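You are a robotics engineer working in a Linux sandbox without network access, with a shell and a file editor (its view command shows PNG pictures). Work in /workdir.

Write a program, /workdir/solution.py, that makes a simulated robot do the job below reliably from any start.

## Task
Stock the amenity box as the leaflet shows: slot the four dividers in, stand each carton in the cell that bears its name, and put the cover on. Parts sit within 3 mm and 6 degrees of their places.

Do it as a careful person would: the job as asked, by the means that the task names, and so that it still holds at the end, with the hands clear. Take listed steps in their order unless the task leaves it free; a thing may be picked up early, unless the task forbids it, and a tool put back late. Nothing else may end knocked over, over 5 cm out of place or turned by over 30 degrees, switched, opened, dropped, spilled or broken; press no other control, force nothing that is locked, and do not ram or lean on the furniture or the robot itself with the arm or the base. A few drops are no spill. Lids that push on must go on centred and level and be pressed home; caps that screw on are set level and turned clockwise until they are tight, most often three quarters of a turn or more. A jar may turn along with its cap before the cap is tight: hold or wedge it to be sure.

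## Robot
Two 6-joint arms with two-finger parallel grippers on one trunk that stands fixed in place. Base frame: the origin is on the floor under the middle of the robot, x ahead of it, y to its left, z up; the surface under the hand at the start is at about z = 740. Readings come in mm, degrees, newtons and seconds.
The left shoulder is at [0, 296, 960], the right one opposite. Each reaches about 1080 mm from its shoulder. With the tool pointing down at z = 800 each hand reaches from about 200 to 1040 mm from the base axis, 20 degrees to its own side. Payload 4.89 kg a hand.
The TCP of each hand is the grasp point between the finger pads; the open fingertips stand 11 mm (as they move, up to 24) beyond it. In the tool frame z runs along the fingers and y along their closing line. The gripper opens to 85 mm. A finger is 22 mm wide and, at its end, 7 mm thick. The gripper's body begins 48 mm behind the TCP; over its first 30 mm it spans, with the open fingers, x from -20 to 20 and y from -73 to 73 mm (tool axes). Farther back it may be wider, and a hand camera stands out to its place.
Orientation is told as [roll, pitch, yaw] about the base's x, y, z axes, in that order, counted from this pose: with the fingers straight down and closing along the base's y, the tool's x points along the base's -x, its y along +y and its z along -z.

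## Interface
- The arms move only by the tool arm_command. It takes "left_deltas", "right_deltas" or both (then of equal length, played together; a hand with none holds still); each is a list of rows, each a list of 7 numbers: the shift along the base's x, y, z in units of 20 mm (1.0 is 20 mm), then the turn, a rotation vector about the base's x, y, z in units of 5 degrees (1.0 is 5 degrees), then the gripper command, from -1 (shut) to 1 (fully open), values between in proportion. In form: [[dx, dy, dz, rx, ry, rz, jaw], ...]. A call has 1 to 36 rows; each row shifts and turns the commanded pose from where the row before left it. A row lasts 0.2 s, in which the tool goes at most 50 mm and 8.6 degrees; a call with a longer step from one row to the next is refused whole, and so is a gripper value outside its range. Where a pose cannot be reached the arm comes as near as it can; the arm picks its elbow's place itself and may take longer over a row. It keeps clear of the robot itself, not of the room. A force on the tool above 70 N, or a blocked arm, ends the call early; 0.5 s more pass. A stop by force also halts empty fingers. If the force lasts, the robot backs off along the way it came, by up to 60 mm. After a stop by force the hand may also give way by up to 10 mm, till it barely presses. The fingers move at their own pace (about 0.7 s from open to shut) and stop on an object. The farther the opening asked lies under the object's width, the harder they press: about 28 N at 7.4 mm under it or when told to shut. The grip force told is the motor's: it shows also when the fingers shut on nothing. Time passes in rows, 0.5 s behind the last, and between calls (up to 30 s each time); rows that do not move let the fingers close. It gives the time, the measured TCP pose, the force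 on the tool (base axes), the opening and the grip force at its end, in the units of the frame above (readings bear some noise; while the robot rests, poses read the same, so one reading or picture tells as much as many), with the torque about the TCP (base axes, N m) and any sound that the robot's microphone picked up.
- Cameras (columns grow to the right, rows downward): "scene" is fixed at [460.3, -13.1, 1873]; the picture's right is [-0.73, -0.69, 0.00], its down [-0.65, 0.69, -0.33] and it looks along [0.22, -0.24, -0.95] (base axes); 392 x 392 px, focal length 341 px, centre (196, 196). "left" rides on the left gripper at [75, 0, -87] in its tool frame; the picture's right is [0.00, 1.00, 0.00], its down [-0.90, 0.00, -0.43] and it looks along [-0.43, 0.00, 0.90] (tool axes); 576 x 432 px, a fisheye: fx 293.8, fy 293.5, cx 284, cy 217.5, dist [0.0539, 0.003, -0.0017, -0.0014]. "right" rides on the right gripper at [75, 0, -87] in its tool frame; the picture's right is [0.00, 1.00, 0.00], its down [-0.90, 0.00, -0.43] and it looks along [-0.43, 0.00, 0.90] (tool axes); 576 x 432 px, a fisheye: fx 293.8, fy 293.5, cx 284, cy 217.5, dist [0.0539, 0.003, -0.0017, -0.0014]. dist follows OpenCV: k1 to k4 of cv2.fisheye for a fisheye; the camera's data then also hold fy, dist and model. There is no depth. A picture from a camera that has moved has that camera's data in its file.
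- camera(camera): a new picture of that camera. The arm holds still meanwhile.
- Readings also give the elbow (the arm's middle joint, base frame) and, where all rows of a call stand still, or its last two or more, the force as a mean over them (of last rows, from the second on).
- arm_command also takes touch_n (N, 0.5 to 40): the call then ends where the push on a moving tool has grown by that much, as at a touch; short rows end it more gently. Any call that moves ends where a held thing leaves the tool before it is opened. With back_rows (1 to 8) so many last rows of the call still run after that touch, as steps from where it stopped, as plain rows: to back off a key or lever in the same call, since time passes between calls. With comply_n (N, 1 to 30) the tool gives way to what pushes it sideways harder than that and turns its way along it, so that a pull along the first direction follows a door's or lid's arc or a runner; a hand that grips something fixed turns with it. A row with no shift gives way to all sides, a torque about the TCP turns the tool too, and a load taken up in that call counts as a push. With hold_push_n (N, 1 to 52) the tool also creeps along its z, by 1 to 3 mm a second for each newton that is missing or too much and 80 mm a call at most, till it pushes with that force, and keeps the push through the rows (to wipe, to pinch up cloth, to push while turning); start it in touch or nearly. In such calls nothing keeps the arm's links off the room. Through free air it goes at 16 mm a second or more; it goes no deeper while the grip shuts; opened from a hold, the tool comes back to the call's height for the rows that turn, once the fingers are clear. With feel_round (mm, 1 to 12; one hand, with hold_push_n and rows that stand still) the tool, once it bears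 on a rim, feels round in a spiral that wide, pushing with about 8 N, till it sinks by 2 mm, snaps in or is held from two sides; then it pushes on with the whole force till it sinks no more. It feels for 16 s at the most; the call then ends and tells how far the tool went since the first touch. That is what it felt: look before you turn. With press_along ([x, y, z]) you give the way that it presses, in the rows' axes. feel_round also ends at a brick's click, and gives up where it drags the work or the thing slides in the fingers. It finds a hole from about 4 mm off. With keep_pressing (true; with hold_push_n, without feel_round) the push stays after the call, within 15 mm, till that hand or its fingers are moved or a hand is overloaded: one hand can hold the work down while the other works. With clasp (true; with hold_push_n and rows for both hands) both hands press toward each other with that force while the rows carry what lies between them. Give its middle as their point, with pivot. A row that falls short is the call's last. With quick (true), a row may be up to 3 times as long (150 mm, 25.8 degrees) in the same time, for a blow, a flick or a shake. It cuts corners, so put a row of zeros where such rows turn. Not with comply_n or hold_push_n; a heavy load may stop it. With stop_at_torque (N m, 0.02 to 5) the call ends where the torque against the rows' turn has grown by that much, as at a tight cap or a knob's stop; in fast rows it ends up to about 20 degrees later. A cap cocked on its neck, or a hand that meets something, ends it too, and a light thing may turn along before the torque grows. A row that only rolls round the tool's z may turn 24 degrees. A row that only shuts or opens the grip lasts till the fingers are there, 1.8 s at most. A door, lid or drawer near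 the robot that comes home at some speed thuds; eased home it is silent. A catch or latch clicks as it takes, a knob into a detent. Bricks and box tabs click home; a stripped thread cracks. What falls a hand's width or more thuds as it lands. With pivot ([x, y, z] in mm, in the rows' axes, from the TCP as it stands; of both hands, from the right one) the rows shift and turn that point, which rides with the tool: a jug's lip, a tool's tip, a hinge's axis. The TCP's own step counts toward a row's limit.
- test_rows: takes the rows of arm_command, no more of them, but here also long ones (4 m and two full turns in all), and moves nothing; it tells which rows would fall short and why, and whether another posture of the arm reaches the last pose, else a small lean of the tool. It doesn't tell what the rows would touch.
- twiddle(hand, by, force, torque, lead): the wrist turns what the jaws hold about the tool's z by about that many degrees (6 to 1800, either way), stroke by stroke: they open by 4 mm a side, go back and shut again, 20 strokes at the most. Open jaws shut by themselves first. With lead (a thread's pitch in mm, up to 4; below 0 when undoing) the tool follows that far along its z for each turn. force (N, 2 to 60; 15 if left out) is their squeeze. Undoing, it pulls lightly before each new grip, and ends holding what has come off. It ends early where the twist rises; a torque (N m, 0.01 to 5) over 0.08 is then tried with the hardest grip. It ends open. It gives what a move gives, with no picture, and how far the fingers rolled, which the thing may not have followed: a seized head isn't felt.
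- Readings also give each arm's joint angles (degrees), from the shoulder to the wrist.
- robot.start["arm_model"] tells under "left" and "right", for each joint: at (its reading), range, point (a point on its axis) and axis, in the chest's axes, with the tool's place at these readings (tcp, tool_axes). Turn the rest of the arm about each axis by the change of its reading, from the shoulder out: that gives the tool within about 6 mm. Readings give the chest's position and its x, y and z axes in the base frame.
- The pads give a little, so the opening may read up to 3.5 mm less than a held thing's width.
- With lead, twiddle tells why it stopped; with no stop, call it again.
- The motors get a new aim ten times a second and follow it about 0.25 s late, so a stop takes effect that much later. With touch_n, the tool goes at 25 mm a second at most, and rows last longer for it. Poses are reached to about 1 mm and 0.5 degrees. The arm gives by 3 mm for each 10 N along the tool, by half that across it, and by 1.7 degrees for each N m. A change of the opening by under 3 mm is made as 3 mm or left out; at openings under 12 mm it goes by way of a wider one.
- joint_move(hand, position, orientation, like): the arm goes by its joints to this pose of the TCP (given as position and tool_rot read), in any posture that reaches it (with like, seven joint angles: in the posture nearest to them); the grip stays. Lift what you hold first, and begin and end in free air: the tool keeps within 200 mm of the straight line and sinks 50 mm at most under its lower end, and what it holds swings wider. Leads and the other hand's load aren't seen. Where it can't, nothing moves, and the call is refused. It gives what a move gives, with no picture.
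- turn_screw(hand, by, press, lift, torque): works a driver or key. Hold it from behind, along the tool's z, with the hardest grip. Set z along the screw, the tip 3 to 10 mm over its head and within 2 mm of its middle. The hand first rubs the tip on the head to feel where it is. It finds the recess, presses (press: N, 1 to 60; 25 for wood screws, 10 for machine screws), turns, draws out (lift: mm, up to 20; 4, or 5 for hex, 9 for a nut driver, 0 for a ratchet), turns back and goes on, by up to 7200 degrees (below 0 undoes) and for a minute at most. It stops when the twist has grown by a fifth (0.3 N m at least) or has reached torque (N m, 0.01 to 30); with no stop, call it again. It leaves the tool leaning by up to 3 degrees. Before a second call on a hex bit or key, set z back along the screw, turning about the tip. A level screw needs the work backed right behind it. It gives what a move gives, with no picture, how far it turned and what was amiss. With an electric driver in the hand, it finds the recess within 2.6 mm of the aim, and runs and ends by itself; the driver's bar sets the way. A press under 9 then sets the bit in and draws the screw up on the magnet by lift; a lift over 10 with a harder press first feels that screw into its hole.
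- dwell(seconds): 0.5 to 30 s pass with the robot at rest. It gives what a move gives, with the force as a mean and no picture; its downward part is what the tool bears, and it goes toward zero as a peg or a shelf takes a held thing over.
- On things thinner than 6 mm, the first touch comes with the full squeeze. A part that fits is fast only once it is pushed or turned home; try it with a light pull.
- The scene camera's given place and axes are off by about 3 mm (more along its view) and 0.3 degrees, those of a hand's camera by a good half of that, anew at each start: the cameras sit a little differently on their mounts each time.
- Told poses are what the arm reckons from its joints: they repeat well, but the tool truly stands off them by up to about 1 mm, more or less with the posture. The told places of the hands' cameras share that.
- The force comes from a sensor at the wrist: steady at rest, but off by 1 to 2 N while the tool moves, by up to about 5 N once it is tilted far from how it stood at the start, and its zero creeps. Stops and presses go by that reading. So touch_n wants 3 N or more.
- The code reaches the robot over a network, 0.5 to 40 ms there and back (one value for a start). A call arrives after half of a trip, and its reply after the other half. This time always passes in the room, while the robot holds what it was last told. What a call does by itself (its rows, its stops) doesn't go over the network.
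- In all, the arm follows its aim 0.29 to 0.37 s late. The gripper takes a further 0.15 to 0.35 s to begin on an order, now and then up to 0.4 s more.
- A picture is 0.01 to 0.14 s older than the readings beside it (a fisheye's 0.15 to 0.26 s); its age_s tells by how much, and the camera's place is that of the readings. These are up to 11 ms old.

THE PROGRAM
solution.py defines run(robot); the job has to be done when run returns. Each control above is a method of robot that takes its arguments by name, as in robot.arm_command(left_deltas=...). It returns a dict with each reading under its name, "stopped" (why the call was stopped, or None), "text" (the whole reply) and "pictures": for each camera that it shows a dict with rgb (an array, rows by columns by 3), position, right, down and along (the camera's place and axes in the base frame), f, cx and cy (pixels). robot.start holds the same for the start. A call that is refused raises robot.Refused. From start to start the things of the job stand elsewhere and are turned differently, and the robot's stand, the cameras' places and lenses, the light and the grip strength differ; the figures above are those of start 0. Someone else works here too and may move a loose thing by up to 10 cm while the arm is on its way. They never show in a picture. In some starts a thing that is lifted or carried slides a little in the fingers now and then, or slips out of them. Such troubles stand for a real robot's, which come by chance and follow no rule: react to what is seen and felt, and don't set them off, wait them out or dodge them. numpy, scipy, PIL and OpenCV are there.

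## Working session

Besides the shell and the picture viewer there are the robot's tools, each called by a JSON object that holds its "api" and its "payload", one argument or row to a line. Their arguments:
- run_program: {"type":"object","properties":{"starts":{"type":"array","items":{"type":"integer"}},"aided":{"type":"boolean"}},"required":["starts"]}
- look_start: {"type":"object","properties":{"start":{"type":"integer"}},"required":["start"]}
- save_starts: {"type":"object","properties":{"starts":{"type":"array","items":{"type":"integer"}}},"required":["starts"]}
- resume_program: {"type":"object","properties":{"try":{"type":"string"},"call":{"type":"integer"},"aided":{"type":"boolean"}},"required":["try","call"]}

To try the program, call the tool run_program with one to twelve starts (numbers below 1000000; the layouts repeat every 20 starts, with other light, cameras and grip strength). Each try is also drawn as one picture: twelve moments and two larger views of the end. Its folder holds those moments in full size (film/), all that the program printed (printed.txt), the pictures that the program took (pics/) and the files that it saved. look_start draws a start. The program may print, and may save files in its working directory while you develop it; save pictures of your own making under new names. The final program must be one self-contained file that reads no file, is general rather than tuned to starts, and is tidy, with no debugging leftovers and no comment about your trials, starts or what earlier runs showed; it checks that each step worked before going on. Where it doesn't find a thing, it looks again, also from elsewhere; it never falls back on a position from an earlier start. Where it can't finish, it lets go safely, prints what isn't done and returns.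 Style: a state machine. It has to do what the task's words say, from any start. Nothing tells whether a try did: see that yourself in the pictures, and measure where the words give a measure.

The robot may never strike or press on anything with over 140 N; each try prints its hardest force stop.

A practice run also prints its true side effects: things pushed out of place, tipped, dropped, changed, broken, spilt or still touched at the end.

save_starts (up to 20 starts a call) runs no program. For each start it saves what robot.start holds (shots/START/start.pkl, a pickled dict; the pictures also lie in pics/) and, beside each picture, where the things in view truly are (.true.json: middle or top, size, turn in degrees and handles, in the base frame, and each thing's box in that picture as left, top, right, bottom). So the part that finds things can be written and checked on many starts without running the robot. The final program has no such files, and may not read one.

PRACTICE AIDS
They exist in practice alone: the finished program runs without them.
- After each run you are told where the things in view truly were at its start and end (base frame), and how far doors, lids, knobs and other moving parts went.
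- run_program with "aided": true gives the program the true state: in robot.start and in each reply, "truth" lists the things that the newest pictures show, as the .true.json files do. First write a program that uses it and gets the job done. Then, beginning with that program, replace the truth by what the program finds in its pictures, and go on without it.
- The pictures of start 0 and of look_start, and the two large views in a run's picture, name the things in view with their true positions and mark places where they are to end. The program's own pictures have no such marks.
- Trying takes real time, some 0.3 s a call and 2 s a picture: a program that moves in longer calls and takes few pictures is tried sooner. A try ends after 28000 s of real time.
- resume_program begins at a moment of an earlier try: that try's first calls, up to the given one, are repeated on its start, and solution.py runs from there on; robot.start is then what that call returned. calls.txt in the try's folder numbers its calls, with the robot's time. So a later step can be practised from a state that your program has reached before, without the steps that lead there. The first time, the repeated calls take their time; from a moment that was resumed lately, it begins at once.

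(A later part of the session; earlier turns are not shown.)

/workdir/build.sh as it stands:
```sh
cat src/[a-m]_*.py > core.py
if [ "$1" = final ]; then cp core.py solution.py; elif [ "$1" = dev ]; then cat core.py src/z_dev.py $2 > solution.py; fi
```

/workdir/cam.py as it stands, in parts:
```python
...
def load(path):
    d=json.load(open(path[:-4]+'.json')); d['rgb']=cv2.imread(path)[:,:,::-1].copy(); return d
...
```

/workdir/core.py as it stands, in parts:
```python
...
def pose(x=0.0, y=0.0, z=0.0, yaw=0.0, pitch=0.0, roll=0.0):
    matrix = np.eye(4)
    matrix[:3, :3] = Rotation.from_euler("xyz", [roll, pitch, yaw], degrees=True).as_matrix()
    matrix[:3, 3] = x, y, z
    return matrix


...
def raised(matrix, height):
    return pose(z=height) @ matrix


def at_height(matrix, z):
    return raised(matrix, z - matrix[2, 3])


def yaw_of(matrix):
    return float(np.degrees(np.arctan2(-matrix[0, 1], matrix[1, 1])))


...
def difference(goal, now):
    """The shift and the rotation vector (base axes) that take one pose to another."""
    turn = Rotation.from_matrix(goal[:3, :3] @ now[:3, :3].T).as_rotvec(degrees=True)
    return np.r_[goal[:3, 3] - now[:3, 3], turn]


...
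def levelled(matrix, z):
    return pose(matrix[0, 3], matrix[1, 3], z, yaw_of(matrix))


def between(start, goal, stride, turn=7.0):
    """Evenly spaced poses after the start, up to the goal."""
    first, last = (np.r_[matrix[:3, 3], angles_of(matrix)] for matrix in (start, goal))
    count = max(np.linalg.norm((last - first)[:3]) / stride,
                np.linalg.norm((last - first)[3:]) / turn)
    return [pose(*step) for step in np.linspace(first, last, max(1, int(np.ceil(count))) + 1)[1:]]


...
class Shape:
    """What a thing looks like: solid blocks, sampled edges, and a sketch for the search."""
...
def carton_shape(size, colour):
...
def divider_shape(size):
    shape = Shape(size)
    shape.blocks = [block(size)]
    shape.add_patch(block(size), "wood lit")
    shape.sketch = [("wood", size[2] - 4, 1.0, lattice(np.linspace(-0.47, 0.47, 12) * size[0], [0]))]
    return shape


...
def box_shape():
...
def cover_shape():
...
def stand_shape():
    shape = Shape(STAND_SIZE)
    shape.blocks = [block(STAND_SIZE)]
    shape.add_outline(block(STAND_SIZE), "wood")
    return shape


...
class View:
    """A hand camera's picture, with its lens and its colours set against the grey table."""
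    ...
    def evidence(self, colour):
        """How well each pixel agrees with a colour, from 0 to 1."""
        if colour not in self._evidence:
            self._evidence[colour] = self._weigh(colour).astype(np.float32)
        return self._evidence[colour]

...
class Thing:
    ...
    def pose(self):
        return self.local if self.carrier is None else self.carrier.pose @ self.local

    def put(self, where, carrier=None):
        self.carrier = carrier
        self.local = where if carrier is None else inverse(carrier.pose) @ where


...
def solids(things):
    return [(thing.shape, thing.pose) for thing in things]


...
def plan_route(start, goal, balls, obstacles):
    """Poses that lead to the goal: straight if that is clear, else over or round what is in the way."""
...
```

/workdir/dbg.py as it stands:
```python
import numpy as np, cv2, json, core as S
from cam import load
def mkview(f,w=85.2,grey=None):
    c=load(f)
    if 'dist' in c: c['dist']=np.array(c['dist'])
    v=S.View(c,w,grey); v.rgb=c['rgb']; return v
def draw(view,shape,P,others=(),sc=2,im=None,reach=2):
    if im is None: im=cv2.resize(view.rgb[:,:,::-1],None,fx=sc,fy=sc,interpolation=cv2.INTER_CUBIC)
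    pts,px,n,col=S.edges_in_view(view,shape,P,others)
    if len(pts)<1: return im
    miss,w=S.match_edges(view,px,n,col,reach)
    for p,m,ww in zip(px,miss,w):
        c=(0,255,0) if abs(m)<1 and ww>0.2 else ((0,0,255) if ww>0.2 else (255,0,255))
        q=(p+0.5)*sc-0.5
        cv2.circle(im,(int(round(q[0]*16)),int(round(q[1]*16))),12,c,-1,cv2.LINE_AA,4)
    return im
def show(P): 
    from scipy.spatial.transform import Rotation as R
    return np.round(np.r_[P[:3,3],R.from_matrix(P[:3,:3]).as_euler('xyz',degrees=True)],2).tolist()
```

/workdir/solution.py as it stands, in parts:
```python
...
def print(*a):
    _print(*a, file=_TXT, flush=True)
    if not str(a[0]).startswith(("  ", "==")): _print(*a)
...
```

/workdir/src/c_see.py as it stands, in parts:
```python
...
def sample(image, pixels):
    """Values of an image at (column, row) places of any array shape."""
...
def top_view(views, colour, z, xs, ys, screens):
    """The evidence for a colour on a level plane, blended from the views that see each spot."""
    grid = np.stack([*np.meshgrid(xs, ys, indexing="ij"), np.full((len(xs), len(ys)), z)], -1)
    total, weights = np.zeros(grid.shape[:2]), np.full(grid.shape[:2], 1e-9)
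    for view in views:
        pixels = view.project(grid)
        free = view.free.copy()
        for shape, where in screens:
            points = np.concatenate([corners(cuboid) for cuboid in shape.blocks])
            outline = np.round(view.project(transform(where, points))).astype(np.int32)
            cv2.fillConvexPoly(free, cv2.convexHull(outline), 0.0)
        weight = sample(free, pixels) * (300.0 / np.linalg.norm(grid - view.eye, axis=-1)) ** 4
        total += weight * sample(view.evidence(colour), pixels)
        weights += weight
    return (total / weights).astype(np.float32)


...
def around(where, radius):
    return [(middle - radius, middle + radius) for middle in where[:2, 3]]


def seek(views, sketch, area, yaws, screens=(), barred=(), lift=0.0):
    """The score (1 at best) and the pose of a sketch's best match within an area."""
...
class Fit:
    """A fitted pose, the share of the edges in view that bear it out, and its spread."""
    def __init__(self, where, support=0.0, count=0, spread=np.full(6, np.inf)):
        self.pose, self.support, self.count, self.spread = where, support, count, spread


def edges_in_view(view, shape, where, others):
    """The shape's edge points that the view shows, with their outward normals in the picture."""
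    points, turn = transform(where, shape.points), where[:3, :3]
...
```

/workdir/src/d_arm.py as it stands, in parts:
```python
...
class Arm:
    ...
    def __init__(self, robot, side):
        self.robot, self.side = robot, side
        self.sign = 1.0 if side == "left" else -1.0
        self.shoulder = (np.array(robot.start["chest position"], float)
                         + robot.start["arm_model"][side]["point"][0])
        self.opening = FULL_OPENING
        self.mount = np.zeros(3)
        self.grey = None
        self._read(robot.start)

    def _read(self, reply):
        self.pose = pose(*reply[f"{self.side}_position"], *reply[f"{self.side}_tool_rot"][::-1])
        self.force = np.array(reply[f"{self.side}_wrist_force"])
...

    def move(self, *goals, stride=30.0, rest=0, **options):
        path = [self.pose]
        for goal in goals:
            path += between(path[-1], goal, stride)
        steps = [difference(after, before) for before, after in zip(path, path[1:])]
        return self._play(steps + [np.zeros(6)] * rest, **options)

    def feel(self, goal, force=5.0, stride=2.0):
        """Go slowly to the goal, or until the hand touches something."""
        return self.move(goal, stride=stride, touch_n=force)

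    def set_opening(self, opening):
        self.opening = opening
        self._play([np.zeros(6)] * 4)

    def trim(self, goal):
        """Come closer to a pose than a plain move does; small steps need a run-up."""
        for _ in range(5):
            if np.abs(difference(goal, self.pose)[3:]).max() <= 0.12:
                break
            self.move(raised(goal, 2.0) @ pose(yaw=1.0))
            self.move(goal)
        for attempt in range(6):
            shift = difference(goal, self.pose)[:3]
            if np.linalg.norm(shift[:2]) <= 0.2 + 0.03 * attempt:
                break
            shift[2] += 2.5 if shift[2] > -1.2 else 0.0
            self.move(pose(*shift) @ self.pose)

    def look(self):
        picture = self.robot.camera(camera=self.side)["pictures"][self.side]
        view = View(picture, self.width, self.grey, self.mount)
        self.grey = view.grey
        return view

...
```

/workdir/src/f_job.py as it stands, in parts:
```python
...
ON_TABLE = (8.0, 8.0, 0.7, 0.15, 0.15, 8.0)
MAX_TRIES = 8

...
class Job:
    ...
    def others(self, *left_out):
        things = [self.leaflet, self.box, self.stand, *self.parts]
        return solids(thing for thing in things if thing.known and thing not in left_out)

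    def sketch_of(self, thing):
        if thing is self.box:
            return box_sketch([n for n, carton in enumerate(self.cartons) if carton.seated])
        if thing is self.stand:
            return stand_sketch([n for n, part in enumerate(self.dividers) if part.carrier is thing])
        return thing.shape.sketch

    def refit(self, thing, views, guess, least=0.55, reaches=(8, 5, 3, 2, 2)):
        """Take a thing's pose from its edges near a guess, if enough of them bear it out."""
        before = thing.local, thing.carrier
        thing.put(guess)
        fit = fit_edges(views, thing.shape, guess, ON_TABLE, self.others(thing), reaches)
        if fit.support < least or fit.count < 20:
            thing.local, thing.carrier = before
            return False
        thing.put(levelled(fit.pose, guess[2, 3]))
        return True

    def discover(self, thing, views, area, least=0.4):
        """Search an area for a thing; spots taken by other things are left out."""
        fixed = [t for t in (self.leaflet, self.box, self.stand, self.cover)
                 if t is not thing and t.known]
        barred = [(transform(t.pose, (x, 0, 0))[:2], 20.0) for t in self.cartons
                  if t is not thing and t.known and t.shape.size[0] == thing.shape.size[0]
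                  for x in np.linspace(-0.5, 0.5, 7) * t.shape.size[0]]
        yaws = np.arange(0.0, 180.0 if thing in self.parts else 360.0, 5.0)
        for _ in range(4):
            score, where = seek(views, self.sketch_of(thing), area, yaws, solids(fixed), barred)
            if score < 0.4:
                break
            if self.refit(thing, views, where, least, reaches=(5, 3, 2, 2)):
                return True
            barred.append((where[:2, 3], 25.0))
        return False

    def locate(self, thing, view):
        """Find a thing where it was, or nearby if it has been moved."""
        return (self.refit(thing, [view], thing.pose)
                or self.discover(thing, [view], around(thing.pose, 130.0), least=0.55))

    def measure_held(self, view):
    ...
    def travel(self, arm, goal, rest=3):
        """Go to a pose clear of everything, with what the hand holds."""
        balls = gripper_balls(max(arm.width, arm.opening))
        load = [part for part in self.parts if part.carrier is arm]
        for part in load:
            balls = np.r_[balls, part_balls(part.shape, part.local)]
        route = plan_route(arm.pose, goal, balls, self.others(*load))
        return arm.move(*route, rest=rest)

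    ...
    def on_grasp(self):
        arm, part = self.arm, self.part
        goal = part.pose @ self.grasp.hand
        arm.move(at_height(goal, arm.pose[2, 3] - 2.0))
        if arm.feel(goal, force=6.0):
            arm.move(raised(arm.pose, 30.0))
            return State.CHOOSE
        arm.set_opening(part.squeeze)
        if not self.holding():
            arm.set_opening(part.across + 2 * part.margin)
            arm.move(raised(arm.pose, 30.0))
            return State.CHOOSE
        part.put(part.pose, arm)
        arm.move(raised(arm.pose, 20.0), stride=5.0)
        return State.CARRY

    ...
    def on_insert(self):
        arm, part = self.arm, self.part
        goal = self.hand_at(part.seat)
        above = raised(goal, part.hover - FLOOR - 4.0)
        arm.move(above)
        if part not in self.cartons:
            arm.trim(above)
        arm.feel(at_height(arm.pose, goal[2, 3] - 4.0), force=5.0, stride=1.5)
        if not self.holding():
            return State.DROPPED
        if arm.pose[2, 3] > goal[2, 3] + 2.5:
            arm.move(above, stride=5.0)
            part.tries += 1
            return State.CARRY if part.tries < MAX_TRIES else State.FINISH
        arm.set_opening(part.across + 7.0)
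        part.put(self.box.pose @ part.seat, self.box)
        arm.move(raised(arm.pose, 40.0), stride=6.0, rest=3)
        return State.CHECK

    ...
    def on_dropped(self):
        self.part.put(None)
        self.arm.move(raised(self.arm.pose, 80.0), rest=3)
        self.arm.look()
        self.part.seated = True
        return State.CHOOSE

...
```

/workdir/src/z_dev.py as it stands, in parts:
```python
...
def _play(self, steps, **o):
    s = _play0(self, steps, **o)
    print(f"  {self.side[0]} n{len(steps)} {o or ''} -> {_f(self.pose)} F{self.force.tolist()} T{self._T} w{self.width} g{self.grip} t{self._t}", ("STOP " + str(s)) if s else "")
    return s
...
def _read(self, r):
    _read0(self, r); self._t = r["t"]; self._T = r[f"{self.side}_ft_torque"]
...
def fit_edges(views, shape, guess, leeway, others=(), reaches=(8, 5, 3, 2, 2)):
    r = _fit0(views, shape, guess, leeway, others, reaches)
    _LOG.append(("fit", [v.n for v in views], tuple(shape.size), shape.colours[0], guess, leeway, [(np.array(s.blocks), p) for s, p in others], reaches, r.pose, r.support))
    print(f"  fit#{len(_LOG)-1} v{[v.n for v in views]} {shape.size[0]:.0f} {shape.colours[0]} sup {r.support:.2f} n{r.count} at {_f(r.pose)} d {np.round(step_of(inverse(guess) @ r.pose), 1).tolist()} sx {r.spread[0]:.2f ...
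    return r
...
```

```bash
cd /workdir && grep -v truth runs/009_start0/log.txt | awk '/on_carry/{p=1} /on_insert/{p=0; print ""} p' | cut -d' ' -f3-14 | cut -c1-70 | sed -n '19,90p'; grep -v truth runs/009_start0/log.txt | grep -B4 "on_check"| cut -c1-150|grep fit; grep STOP runs/009_start0/log.txt | head -1
```

```text
l n1  -> 766.6 -0.4 811.9 -87.6 -0.1 0.0 F[-0.2, -0.2,
l n1  -> 766.8 -0.7 809.9 -88.5 0.3 0.3 F[-0.1, 0.3,
l n1  -> 766.2 -0.6 812.2 -87.5 -0.1 -0.1 F[-0.4, 0.1,
l n1  -> 766.9 -1.7 810.2 -88.5 0.2 0.2 F[-0.4, -0.2,
l n1  -> 766.4 -0.7 812.9 -87.5 -0.1 -0.3 F[0.3, 0.1,
l n1  -> 766.9 -1.2 810.1 -88.4 -0.1 0.5 F[0.0, -0.5,
l n1  -> 766.2 -0.8 811.6 -87.4 0.4 0.1 F[-0.3, 0.2,
l n1  -> 767.7 -0.6 810.6 -88.5 -0.3 0.1 F[-0.5, -0.1,
l n1  -> 766.1 -0.5 811.7 -87.4 0.4 0.1 F[-0.3, 0.1,
l n1  -> 766.8 -1.5 810.6 -88.5 -0.3 0.1 F[0.1, 0.6,
l n1  -> 766.8 -1.5 812.7 -88.4 -0.3 0.1 F[-0.4, 0.2,
l n1  -> 766.7 0.2 810.3 -88.4 -0.3 0.1 F[-0.6, 0.2,
l n1  -> 766.8 -1.6 812.4 -88.4 -0.3 0.1 F[-0.5, 0.3,
l n1  -> 766.3 -0.8 810.6 -88.4 -0.3 0.1 F[-0.3, 0.1,
l n1  -> 767.5 -0.6 812.4 -88.4 -0.3 0.0 F[-0.5, -0.3,
l n1  -> 765.7 -0.8 810.4 -88.4 -0.3 0.1 F[-0.4, 0.0,
l n21 {'touch_n': 5.0} -> 766.4 -1.0 784.0 -88.5 -0.1 0.1 F[0.1,
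l n4  -> 766.4 -1.0 784.1 -88.5 -0.2 0.1 F[-0.3, 0.4,
l n10  -> 766.2 -1.1 823.6 -88.5 -0.2 0.1 F[-0.8, 0.2,

first short divider -> INSERT
l n2  -> 785.4 17.3 810.5 1.4 0.0 -0.1 F[-0.2, -0.1,
l n1  -> 784.5 16.5 812.3 2.4 -0.4 0.3 F[-0.1, -0.2,
l n1  -> 785.4 17.1 811.8 1.3 0.1 -0.1 F[-0.3, 0.7,
l n1  -> 784.3 17.7 812.1 2.2 -0.2 0.2 F[-0.5, -0.2,
l n1  -> 785.4 16.9 810.5 1.2 -0.5 -0.3 F[-0.2, 0.0,
l n1  -> 784.4 16.2 812.6 2.2 -0.2 0.1 F[-0.4, -0.1,
l n1  -> 784.7 17.5 810.7 1.2 0.2 -0.2 F[0.2, -0.1,
l n1  -> 785.4 16.7 812.8 2.2 -0.2 0.1 F[-0.2, 0.3,
l n1  -> 784.5 17.7 811.1 1.3 -0.2 0.1 F[-0.2, 0.0,
l n1  -> 785.6 16.5 813.1 1.3 -0.2 0.1 F[-0.8, 0.0,
l n1  -> 784.8 17.5 810.7 1.3 -0.1 0.1 F[0.2, 0.0,
l n1  -> 784.1 16.6 813.2 1.3 -0.2 0.1 F[0.2, 0.1,
l n1  -> 785.8 16.5 810.6 1.3 -0.1 0.1 F[-0.3, 0.2,
l n1  -> 784.7 17.5 813.1 1.3 -0.2 0.1 F[-0.2, -0.3,
l n1  -> 785.3 16.7 810.7 1.3 -0.1 0.1 F[0.3, 0.2,
l n20 {'touch_n': 5.0} -> 784.8 16.7 783.5 1.3 -0.2 0.1 F[-0.7,
l n4  -> 784.8 16.7 783.5 1.3 -0.2 0.1 F[-0.5, -0.1,
l n10  -> 784.4 16.9 823.4 1.3 -0.2 0.1 F[-0.5, 0.2,

second short divider -> INSERT
l n2  -> 786.7 -156.6 808.8 1.4 -8.2 0.2 F[-0.4, 0.1,
l n1  -> 786.7 -156.6 810.8 2.0 -7.8 -0.2 F[-0.5, 0.2,
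l n1  -> 787.4 -157.3 808.5 1.4 -8.2 0.2 F[-0.9, 0.4,
l n1  -> 786.6 -156.3 810.7 1.9 -8.2 0.1 F[-0.5, 0.4,
l n1  -> 787.3 -157.3 808.2 1.4 -8.2 0.2 F[-0.7, 0.2,
l n1  -> 786.7 -156.9 810.6 2.0 -8.2 -0.6 F[-0.6, 0.4,
l n1  -> 786.6 -157.1 808.7 1.4 -8.2 0.2 F[-0.2, -0.1,
l n1  -> 786.6 -156.6 810.5 1.9 -8.2 0.1 F[-0.3, -0.1,
l n1  -> 786.7 -156.8 808.1 1.4 -8.2 0.1 F[-1.0, 0.2,
l n1  -> 787.3 -157.5 809.8 2.3 -7.9 -0.1 F[-0.9, -0.1,
l n1  -> 786.5 -156.6 809.0 1.3 -8.3 0.2 F[-0.4, 0.3,
l n1  -> 787.4 -156.1 811.0 1.3 -8.3 0.2 F[-1.1, 0.0,
l n1  -> 787.2 -157.6 809.1 1.3 -8.3 0.2 F[-0.8, 0.0,
l n1  -> 786.7 -156.9 811.1 1.3 -8.4 0.2 F[-0.9, 0.1,
l n22 {'touch_n': 5.0} -> 787.0 -157.2 783.3 1.3 -8.4 0.2 F[-1.6,
l n4  -> 787.0 -157.2 783.3 1.3 -8.4 0.2 F[-1.1, 0.3,
l n10  -> 786.6 -157.1 823.3 1.3 -8.4 0.2 F[-1.1, -0.1,

  fit#39 v[7] 311 wood lit sup 0.83 n163 at 805.7 -71.2 747.6 -88.7 -0.0 0.0 d [1.1, 0.5, 0.1, 0.0, -0.0, -0.1] sx 0.22
  fit#52 v[11] 311 wood lit sup 0.89 n178 at 768.5 -71.8 747.6 -88.6 0.0 0.0 d [1.0, -0.1, 0.1, 0.0, 0.0, -0.1] sx 0.21
  fit#65 v[15] 113 wood lit sup 0.93 n93 at 785.4 16.8 747.6 1.4 0.0 0.0 d [0.6, -0.1, 0.1, 0.0, 0.0, 0.1] sx 0.25
  fit#78 v[19] 113 wood lit sup 0.93 n93 at 789.6 -156.9 747.6 1.3 0.0 0.0 d [0.8, -0.2, 0.1, 0.0, 0.0, -0.0] sx 0.88
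  l n20 {'touch_n': 5.0} -> 803.8 -0.3 783.9 -88.6 0.1 -0.2 F[-0.1, 0.2, 1.1] T[-0.01, -0.01, 0.02] w4.8 g25.3 t57.5 STOP stopped in row 20 (left hand): the force on the tool changed by as much as was asked; the commanded pose now lies on the row's line, as far along as the tool got
```

```bash
cd /workdir && cat > x6.py <<'E'
import numpy as np
def run(robot):
    f=open('log.txt','w')
    o=robot.start
    c=np.r_[o['left_position'],0,0,0].astype(float)
    def go(rows,tag,**k):
        nonlocal c
        rows=np.array(rows,float)
        o=robot.arm_command(left_deltas=[list(r/[20,20,20,5,5,5])+[1.0] for r in rows],**k)
        c=c+rows.sum(0)
        m=np.r_[o['left_position'],o['left_tool_rot']]
        print(tag,*np.round(m-c,2),file=f)
    Z=np.zeros(6);z=np.eye(6)[2]
    go([[25,-4,-25,0,0,0]]*8,'big')
    for i in range(8): go([z*2.5*(-1)**i],'z2.5')
    for i in range(8): go([z*1.5*(-1)**i]*10,'z1.5x10')
    for i in range(8): go([z*1.5*(-1)**i]*10,'touch',touch_n=5)
    for i in range(8): go([z*0.5*(-1)**i]*6,'z.5x6')
    for i in range(4): go([Z]*3,'rest')
    for i in range(8): go([z*2.5,-z*2.5],'outback')
    for i in range(8): go([[0,0,0,0,0,(-1)**i]],'yaw1')
    for i in range(8): go([[0,0,0,0,0,.25*(-1)**i]]*4,'yaw.25x4')
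    for i in range(8): go([z*15*(-1)**i]*2,'z15x2')
    for i in range(8): go([[0,15*(-1)**i,0,0,0,0]]*2,'y15x2')
    for i in range(8): go([[0,1.5*(-1)**i,0,0,0,0]]*10,'y1.5x10')
    f.close()
E
cp x6.py solution.py
```

```text
(no output)
```

{"api": "run_program", "payload": {
  "starts": [0],
  "aided": true
}}

```text
start 0: the program ran to its end; ended at 135 s after 85 calls; force stops 0; side effects: none; picture: runs/010_start0/film.png
truly, at the start (base frame, mm): amenity box middle [786.0, -70.0, 755.0], turned -89.0 degrees; long divider middle [727.0, 268.0, 756.0], turned -15.0 degrees; short divider middle [706.0, 187.0, 756.0], turned -15.0 degrees; long divider middle [716.0, 228.0, 756.0], turned -15.0 degrees; short divider middle [695.0, 146.0, 756.0], turned -15.0 degrees; shower cap carton middle [928.0, -334.0, 757.0], turned 20.0 degrees; cotton buds carton middle [552.0, -454.0, 757.0], turned 68.0 degrees; shoe sponge carton middle [782.0, -510.0, 757.0], turned -4.0 degrees; dental kit carton middle [742.0, -368.0, 757.0], turned -83.0 degrees; dental kit carton middle [965.0, -454.0, 757.0], turned -178.0 degrees; comb carton middle [829.0, -368.0, 757.0], turned -99.0 degrees; sewing kit carton middle [591.0, -376.0, 757.0], turned -24.0 degrees; ear plugs carton middle [709.0, -538.0, 757.0], turned -93.0 degrees; hand cream carton middle [675.0, -391.0, 757.0], turned 45.0 degrees; bamboo cover middle [603.0, -120.0, 771.0], turned 85.0 degrees; divider stand middle [711.0, 207.0, 746.0], turned -105.0 degrees
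truly, at the end (base frame, mm): amenity box middle [786.0, -70.0, 755.0], turned -89.0 degrees; long divider middle [727.0, 268.0, 756.0], turned -15.0 degrees; short divider middle [706.0, 187.0, 756.0], turned -15.0 degrees; long divider middle [716.0, 228.0, 756.0], turned -15.0 degrees; short divider middle [695.0, 146.0, 756.0], turned -15.0 degrees; shower cap carton middle [928.0, -334.0, 757.0], turned 20.0 degrees; cotton buds carton middle [552.0, -454.0, 757.0], turned 68.0 degrees; shoe sponge carton middle [782.0, -510.0, 757.0], turned -4.0 degrees; dental kit carton middle [742.0, -368.0, 757.0], turned -83.0 degrees; dental kit carton middle [965.0, -454.0, 757.0], turned -178.0 degrees; comb carton middle [829.0, -368.0, 757.0], turned -99.0 degrees; sewing kit carton middle [591.0, -376.0, 757.0], turned -24.0 degrees; ear plugs carton middle [709.0, -538.0, 757.0], turned -93.0 degrees; hand cream carton middle [675.0, -391.0, 757.0], turned 45.0 degrees; bamboo cover middle [603.0, -120.0, 771.0], turned 85.0 degrees; divider stand middle [711.0, 207.0, 746.0], turned -105.0 degrees
```

```bash
cd /workdir && awk '{k=$1; $1=""; a[k]=a[k] " |" $0; if(!(k in s)){s[k]=1; o[n++]=k}} END{for(i=0;i<n;i++) print o[i], a[o[i]]}' runs/010_start0/log.txt
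```

```text
big  | -0.2 0.5 -0.7 0.1 0.2 0.0
z2.5  | 0.2 -0.3 -0.1 0.0 0.0 0.0 | -0.1 -0.3 -0.5 0.0 0.0 0.0 | 0.0 -0.2 0.2 0.0 0.0 0.0 | 0.1 -0.5 -0.5 0.0 0.0 0.0 | -0.2 -0.4 0.0 0.0 0.0 0.0 | -0.1 -0.3 -0.4 0.0 0.0 0.0 | -0.1 -0.5 -0.3 0.0 0.0 0.0 | -0.1 -0.4 0.3 0.0 0.0 0.0
z1.5x10  | -0.5 -0.3 0.1 0.0 0.0 0.0 | -0.4 -0.1 0.3 0.0 0.0 0.0 | 0.0 0.5 0.1 0.0 0.0 0.0 | -0.1 0.3 0.1 0.0 0.0 0.0 | -0.2 0.3 -0.1 0.0 0.0 0.0 | 0.0 0.5 -0.2 0.0 0.0 0.0 | 0.0 0.4 -0.1 0.0 0.0 0.0 | -0.2 0.6 0.1 0.0 0.0 0.0
touch  | 0.0 0.4 0.0 0.0 0.0 0.0 | -0.2 0.4 0.1 0.0 0.0 0.0 | 0.0 0.4 -0.1 0.0 0.0 0.0 | -0.1 0.3 0.0 0.0 0.0 0.0 | -0.1 0.2 0.1 0.0 0.0 0.0 | -0.1 0.2 -0.3 0.0 0.0 0.0 | 0.0 0.3 -0.3 0.0 0.0 0.0 | -0.1 0.3 -0.2 0.0 0.0 0.0
z.5x6  | 0.0 0.6 -0.7 0.0 0.0 0.0 | 0.1 0.3 0.2 0.0 0.0 0.0 | -0.1 0.4 0.0 0.0 0.0 0.0 | -0.1 0.5 -0.2 0.0 0.0 0.0 | 0.0 0.4 0.2 0.0 0.0 0.0 | -0.1 0.4 -0.1 0.0 0.0 0.0 | 0.0 0.6 -0.2 0.0 0.0 0.0 | -0.1 0.3 0.3 0.0 0.0 0.0
rest  | -0.1 0.4 -0.5 0.0 0.0 0.0 | -0.1 0.4 -0.5 0.0 0.0 0.0 | -0.1 0.4 -0.5 0.0 0.0 0.0 | -0.1 0.4 -0.5 0.0 0.0 0.0
outback  | -0.1 0.5 -0.2 0.0 0.0 0.0 | -0.3 0.4 0.3 0.0 0.0 0.0 | -0.2 0.4 -0.2 0.0 0.0 0.0 | 0.0 0.3 -0.3 0.0 0.0 0.0 | 0.0 0.4 0.2 0.0 0.0 0.0 | -0.1 0.4 0.2 0.0 0.0 0.0 | -0.1 0.4 0.1 0.0 0.0 0.0 | -0.1 0.4 0.0 0.0 0.0 0.0
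yaw1  | -0.1 0.4 0.0 0.0 0.0 0.0 | -0.1 0.4 -0.1 0.0 0.0 0.0 | -0.1 0.4 -0.1 0.0 0.0 0.0 | -0.1 0.4 -0.1 0.0 0.0 0.0 | -0.1 0.5 -0.1 0.0 0.0 0.2 | -0.1 0.4 -0.2 0.0 0.1 0.2 | -0.1 0.5 -0.2 0.0 0.1 0.2 | -0.2 0.4 -0.2 0.0 0.1 0.2
yaw.25x4  | -0.2 0.5 -0.2 0.0 0.1 0.2 | -0.2 0.5 -0.2 0.0 0.1 0.2 | -0.2 0.5 -0.3 0.0 0.1 -0.3 | -0.2 0.5 -0.3 0.0 0.1 0.2 | -0.2 0.5 -0.3 0.0 0.1 -0.3 | -0.2 0.5 -0.3 0.0 0.1 0.2 | -0.2 0.5 -0.3 0.0 0.1 -0.3 | -0.2 0.5 -0.5 0.0 0.1 0.2
z15x2  | 0.0 0.5 0.0 0.0 0.1 0.2 | 0.3 0.3 -0.1 0.0 0.1 0.2 | 0.1 0.2 0.4 0.0 0.1 0.2 | 0.2 0.4 -0.4 0.0 0.1 0.2 | 0.1 0.4 -0.4 0.0 0.1 0.2 | 0.4 0.3 -0.1 0.0 0.1 0.2 | 0.1 0.3 -0.4 0.0 0.1 0.2 | 0.5 0.1 -0.3 0.0 0.1 0.2
y15x2  | 0.2 -0.5 0.3 -0.1 0.1 0.2 | -0.4 0.2 -0.4 0.1 0.1 0.2 | 0.5 0.4 0.2 -0.1 0.1 0.2 | -0.7 -0.1 -0.8 0.1 0.1 0.2 | -0.2 0.7 0.3 -0.1 0.1 0.2 | 0.3 0.1 -0.2 0.1 0.1 0.2 | -0.4 -0.3 0.1 -0.1 0.1 0.2 | -0.3 -0.0 -0.7 0.1 0.1 0.2
y1.5x10  | 0.2 -0.2 -0.1 0.0 0.1 0.2 | -0.3 0.1 -0.4 0.0 0.1 0.2 | 0.4 -0.4 0.3 0.0 0.1 0.2 | -0.4 0.2 -0.1 0.0 0.1 0.2 | 0.1 -0.2 0.0 0.0 0.1 0.2 | 0.2 0.5 -0.2 0.0 0.1 0.2 | -0.4 0.1 0.2 0.0 0.1 0.2 | -0.1 0.4 -0.3 0.0 0.1 0.2
```

```bash
cd /workdir && cat >> dbg.py <<'E'
import pickle,glob,os
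class Run:
    def __init__(s,d):
        d=sorted(glob.glob('runs/'+d+'*'))[-1] if not os.path.isdir(d) else d
        s.d=d;s.log=pickle.load(open(d+'/log.pkl','rb'))
        s.files=[f for f in sorted(glob.glob(d+'/pics/*.png'),key=lambda f:int(os.path.basename(f).split('_')[0])) if not os.path.basename(f).startswith('000')]
        s.looks={e[1]:e for e in s.log if e[0]=='look'}
        s.truth={e[1]:e[2] for e in s.log if e[0]=='truth'}
    def view(s,n):
        e=s.looks[n];c=load(s.files[n]);c['dist']=np.array(c['dist'])
        m=[x for x in s.looks.values() if x[2]==e[2]][-1][5]
        v=S.View(c,e[3],e[4],m);v.rgb=c['rgb'];v.n=n;return v
    def fit(s,k):
        _,vs,size,col,guess,lee,oth,reaches,P,sup=s.log[k]
        size=tuple(float(x) for x in size)
        sh=(S.box_shape() if size[0]==335 else S.cover_shape() if size[0]==137 else S.stand_shape() if size[0]==90 else S.divider_shape(size) if size[1]==5 else S.carton_shape(size,col.split()[0]))
        O=[]
        for b,p in oth:
            o=S.Shape((0,0,0));o.blocks=list(b);O.append((o,p))
        return [s.view(n) for n in vs],sh,guess,lee,O,reaches,P
    def drawfit(s,k,sc=1.5,refit=False):
        V,sh,g,lee,O,re,P=s.fit(k)
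        if refit: P=S.fit_edges(V,sh,g,lee,O,re).pose
        im=draw(V[0],sh,P,O,sc);cv2.putText(im,f'{s.d[5:]} fit{k} v{V[0].n}',(5,15),0,.5,(0,255,255),1);return im
def sheet(ims,cols,out='v/m.png'):
    ims=list(ims)
    while len(ims)%cols: ims.append(np.zeros_like(ims[0]))
    cv2.imwrite(out,np.vstack([np.hstack(ims[i:i+cols]) for i in range(0,len(ims),cols)]))
E
python3 - <<'E'
from dbg import *
r=Run('009');ims=[]
for n in (2,3):
    v=r.view(n);ims.append(v.rgb[:,:,::-1])
    for c in ('black','table'): ims.append(cv2.cvtColor((255*v.evidence(c)*(0.4+0.6*v.free)).astype(np.uint8),cv2.COLOR_GRAY2BGR))
sheet(ims,3)
E
```

```text
(no output)
```

View /workdir/v/m.png

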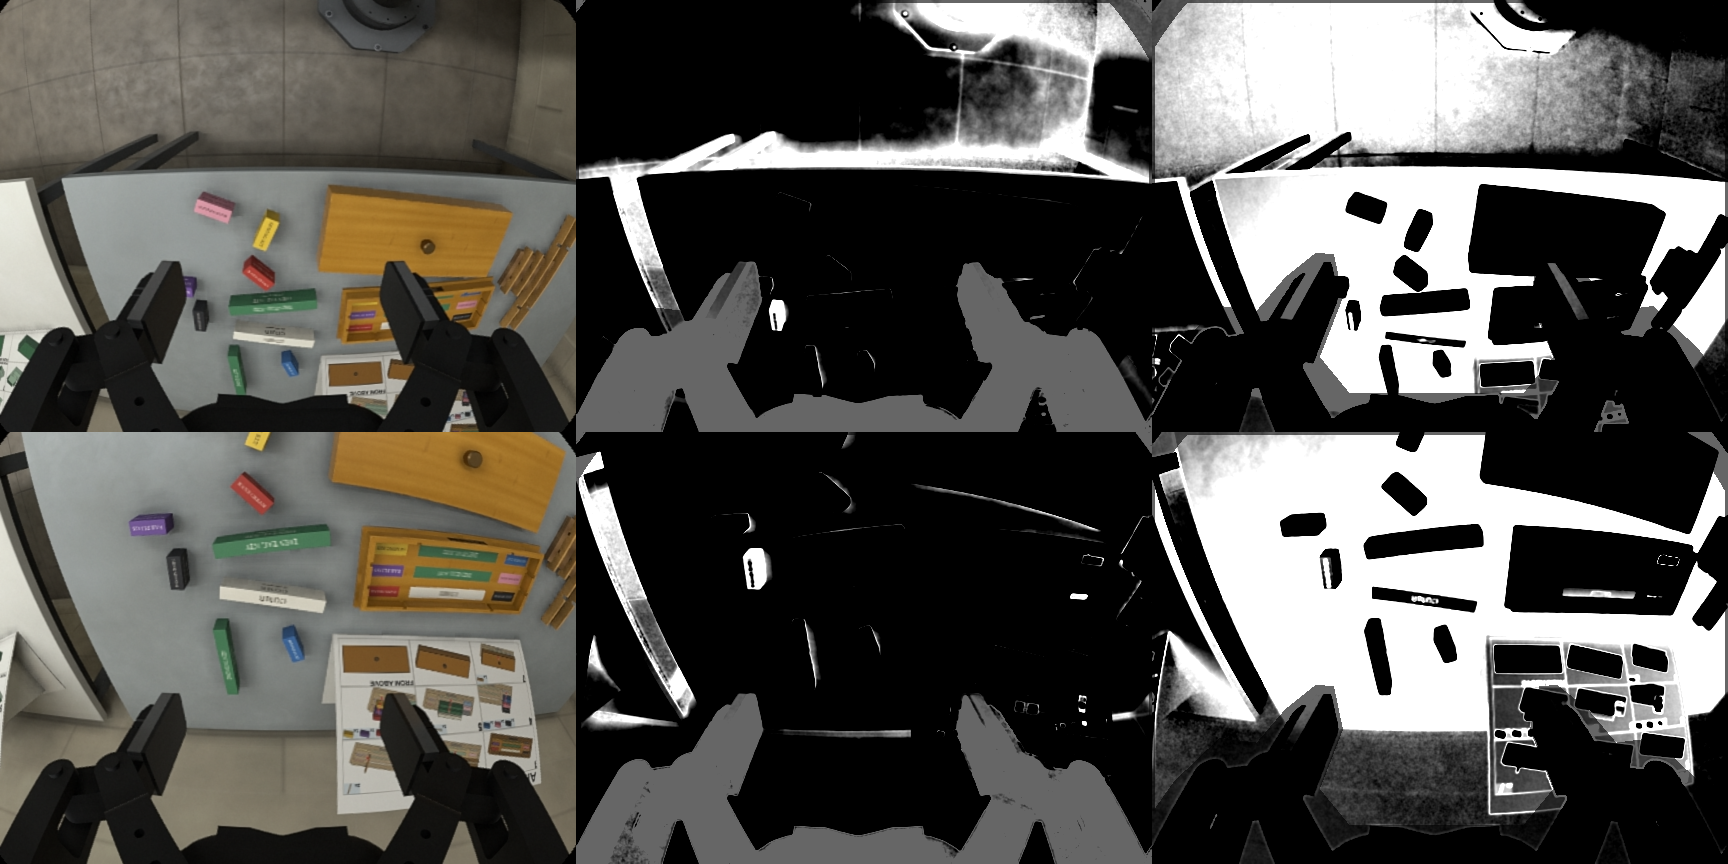

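```bash
cd /workdir && python3 - <<'E'
s=open('src/c_see.py').read()
s=s.replace('''        total += weight * sample(view.evidence(colour), pixels)
''','''        unprinted = cv2.morphologyEx(view.evidence(colour), cv2.MORPH_CLOSE, np.ones((5, 5)))
        total += weight * sample(unprinted, pixels)
''')
s+='''def fit_nearby(views, shape, guess, leeway, others, shifts, good=0.8):
    """The best fit from several starts, shifted in the shape's own frame."""
    best = Fit(guess)
    for shift in shifts:
        fit = fit_edges(views, shape, guess @ pose(*shift), leeway, others)
        if fit.support * fit.count > best.support * best.count:
            best = fit
        if best.support > good and best.spread[:2].max() < 0.6:
            break
    return best


'''
open('src/c_see.py','w').write(s)

s=open('src/d_arm.py').read()
s=s.replace('''        self._read(robot.start)

''','''        self._read(robot.start)
        self.aim = self.pose

''')
a=s.index('    def move(self'); b=s.index('    def feel')
s=s[:a]+'''    def move(self, *goals, stride=30.0, rest=0, **options):
        """Go through the poses. Rows shift the commanded pose, so that one is kept track of."""
        path = [self.aim]
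        for goal in goals:
            path += between(path[-1], goal, stride)
        steps = [difference(after, before) for before, after in zip(path, path[1:])]
        stopped = self._play(steps + [np.zeros(6)] * rest, **options)
        self.aim = at_height(path[-1], self.pose[2, 3]) if stopped else path[-1]
        miss = difference(self.pose, self.aim)
        if np.linalg.norm(miss[:3]) > 2.5 or np.linalg.norm(miss[3:]) > 1.5:
            self.aim = self.pose
        else:
            self.aim = pose(*(0.15 * miss[:3])) @ self.aim
        return stopped

    def rise(self, height, **options):
        return self.move(raised(self.aim, height), **options)

'''+s[b:]
a=s.index('    def trim(self'); b=s.index('    def look')
s=s[:a]+'''    def trim(self, goal, length):
        """Step aside and back until a part of this length is lined up with the goal."""
        for attempt in range(8):
            if abs(np.radians(yaw_of(goal) - yaw_of(self.pose))) * length < 0.6 + 0.05 * attempt:
                break
            self.move(goal @ pose(yaw=(0.8 + 0.13 * attempt) * (-1) ** attempt), goal)
        for attempt in range(10):
            miss = difference(goal, self.pose)[:3] @ levelled(goal, 0.0)[:3, :3]
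            if np.hypot(miss[0], miss[1] / 2) < 0.2 + 0.02 * attempt:
                break
            self.move(goal @ pose(yaw=100.0 * attempt) @ pose(x=1.8) @ pose(yaw=-100.0 * attempt), goal)

'''+s[b:]
open('src/d_arm.py','w').write(s)

s=open('src/f_job.py').read()
a=s.index('    def refit('); b=s.index('    def discover')
s=s[:a]+'''    def fit(self, thing, views, guess, shifts=((0.0, 0.0),)):
        """Fit a standing thing near a guess; what it carries goes along and hides its edges."""
        before = thing.local, thing.carrier
        thing.put(guess)
        fit = fit_nearby(views, thing.shape, guess, ON_TABLE, self.others(thing), shifts)
        thing.local, thing.carrier = before
        fit.pose = levelled(fit.pose, guess[2, 3])
        return fit

'''+s[b:]
s=s.replace('''        for _ in range(4):
            score, where = seek(views, self.sketch_of(thing), area, yaws, solids(fixed), barred)
            if score < 0.4:
                break
            if self.refit(thing, views, where, least, reaches=(5, 3, 2, 2)):
                return True
            barred.append((where[:2, 3], 25.0))
        return False
''','''        best = Fit(None)
        for _ in range(4):
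            score, where = seek(views, self.sketch_of(thing), area, yaws, solids(fixed), barred)
            if score < 0.4:
                break
            fit = self.fit(thing, views, where, SHIFTS)
            best = max(best, fit, key=lambda found: found.support * min(found.count, 60))
            if best.sound(0.75):
                break
            barred.append((where[:2, 3], 25.0))
        if best.sound(least):
            thing.put(best.pose)
        return best.sound(least)
''')
s=s.replace('''        return (self.refit(thing, [view], thing.pose)
                or self.discover(thing, [view], around(thing.pose, 130.0), least=0.55))
''','''        fit = self.fit(thing, [view], thing.pose)
        if fit.sound(0.55):
            thing.put(fit.pose)
            return True
        return self.discover(thing, [view], around(thing.pose, 130.0), least=0.55)
''')
s=s.replace('MAX_TRIES = 8','SHIFTS = ((0, 0), (0, 9), (0, -9), (9, 0), (-9, 0))\nMAX_TRIES = 8')
s=s.replace('arm.move(at_height(goal, arm.pose[2, 3] - 2.0))','arm.move(at_height(goal, arm.aim[2, 3]))')
s=s.replace('arm.move(raised(arm.pose, 30.0))','arm.rise(30.0)').replace('arm.move(raised(arm.pose, 20.0), stride=5.0)','arm.rise(20.0, stride=5.0)')
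s=s.replace('arm.trim(above)','arm.trim(above, part.shape.size[:2].max())').replace('arm.feel(at_height(arm.pose, goal[2, 3] - 4.0)','arm.feel(at_height(arm.aim, goal[2, 3] - 6.0)')
s=s.replace('arm.move(raised(arm.pose, 40.0), stride=6.0, rest=3)','arm.rise(40.0, stride=6.0, rest=3)').replace('self.arm.move(raised(self.arm.pose, 80.0), rest=3)','self.arm.rise(80.0, rest=3)')
s=s.replace('route = plan_route(arm.pose, goal','route = plan_route(arm.aim, goal')
open('src/f_job.py','w').write(s)
s=open('src/c_see.py').read()
s=s.replace('''        self.pose, self.support, self.count, self.spread = where, support, count, spread
''','''        self.pose, self.support, self.count, self.spread = where, support, count, spread

    def sound(self, least):
        return self.support >= least and self.count >= 20
''')
open('src/c_see.py','w').write(s)
s=open('src/z_dev.py').read()
s=s.replace('("STOP " + str(s)) if s else "")','("STOP" + ("" if "as much as was asked" in s else " " + s)) if s else "")')
open('src/z_dev.py','w').write(s)
E
sh build.sh dev
```

```text
(no output)
```

{"api": "run_program", "payload": {
  "starts": [0],
  "aided": true
}}

```text
start 0: the program ran to its end; ended at 478 s after 261 calls; force stops 0; side effects: none; picture: runs/011_start0/film.png
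truly, at the start (base frame, mm): amenity box middle [786.0, -70.0, 755.0], turned -89.0 degrees; long divider middle [727.0, 268.0, 756.0], turned -15.0 degrees; short divider middle [706.0, 187.0, 756.0], turned -15.0 degrees; long divider middle [716.0, 228.0, 756.0], turned -15.0 degrees; short divider middle [695.0, 146.0, 756.0], turned -15.0 degrees; shower cap carton middle [928.0, -334.0, 757.0], turned 20.0 degrees; cotton buds carton middle [552.0, -454.0, 757.0], turned 68.0 degrees; shoe sponge carton middle [782.0, -510.0, 757.0], turned -4.0 degrees; dental kit carton middle [742.0, -368.0, 757.0], turned -83.0 degrees; dental kit carton middle [965.0, -454.0, 757.0], turned -178.0 degrees; comb carton middle [829.0, -368.0, 757.0], turned -99.0 degrees; sewing kit carton middle [591.0, -376.0, 757.0], turned -24.0 degrees; ear plugs carton middle [709.0, -538.0, 757.0], turned -93.0 degrees; hand cream carton middle [675.0, -391.0, 757.0], turned 45.0 degrees; bamboo cover middle [603.0, -120.0, 771.0], turned 85.0 degrees; divider stand middle [711.0, 207.0, 746.0], turned -105.0 degrees
truly, at the end (base frame, mm): amenity box middle [786.0, -70.0, 755.0], turned -89.0 degrees; long divider middle [768.0, -71.0, 758.0], turned -89.0 degrees; short divider middle [788.0, -157.0, 758.0], turned 1.0 degrees; long divider middle [805.0, -70.0, 758.0], turned -89.0 degrees; short divider middle [785.0, 16.0, 758.0], turned 1.0 degrees; shower cap carton middle [747.0, 48.0, 764.0], turned 92.0 degrees; shoe sponge carton middle [821.0, 52.0, 764.0], turned -89.0 degrees; dental kit carton middle [787.0, -70.0, 764.0], turned -89.0 degrees; dental kit carton middle [750.0, -71.0, 764.0], turned 91.0 degrees; comb carton middle [823.0, -69.0, 764.0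], turned -89.0 degrees; hand cream carton middle [827.0, -190.0, 764.0], turned 91.0 degrees; bamboo cover middle [787.0, -70.0, 778.0], turned 91.0 degrees
The box is stocked and covered.
```

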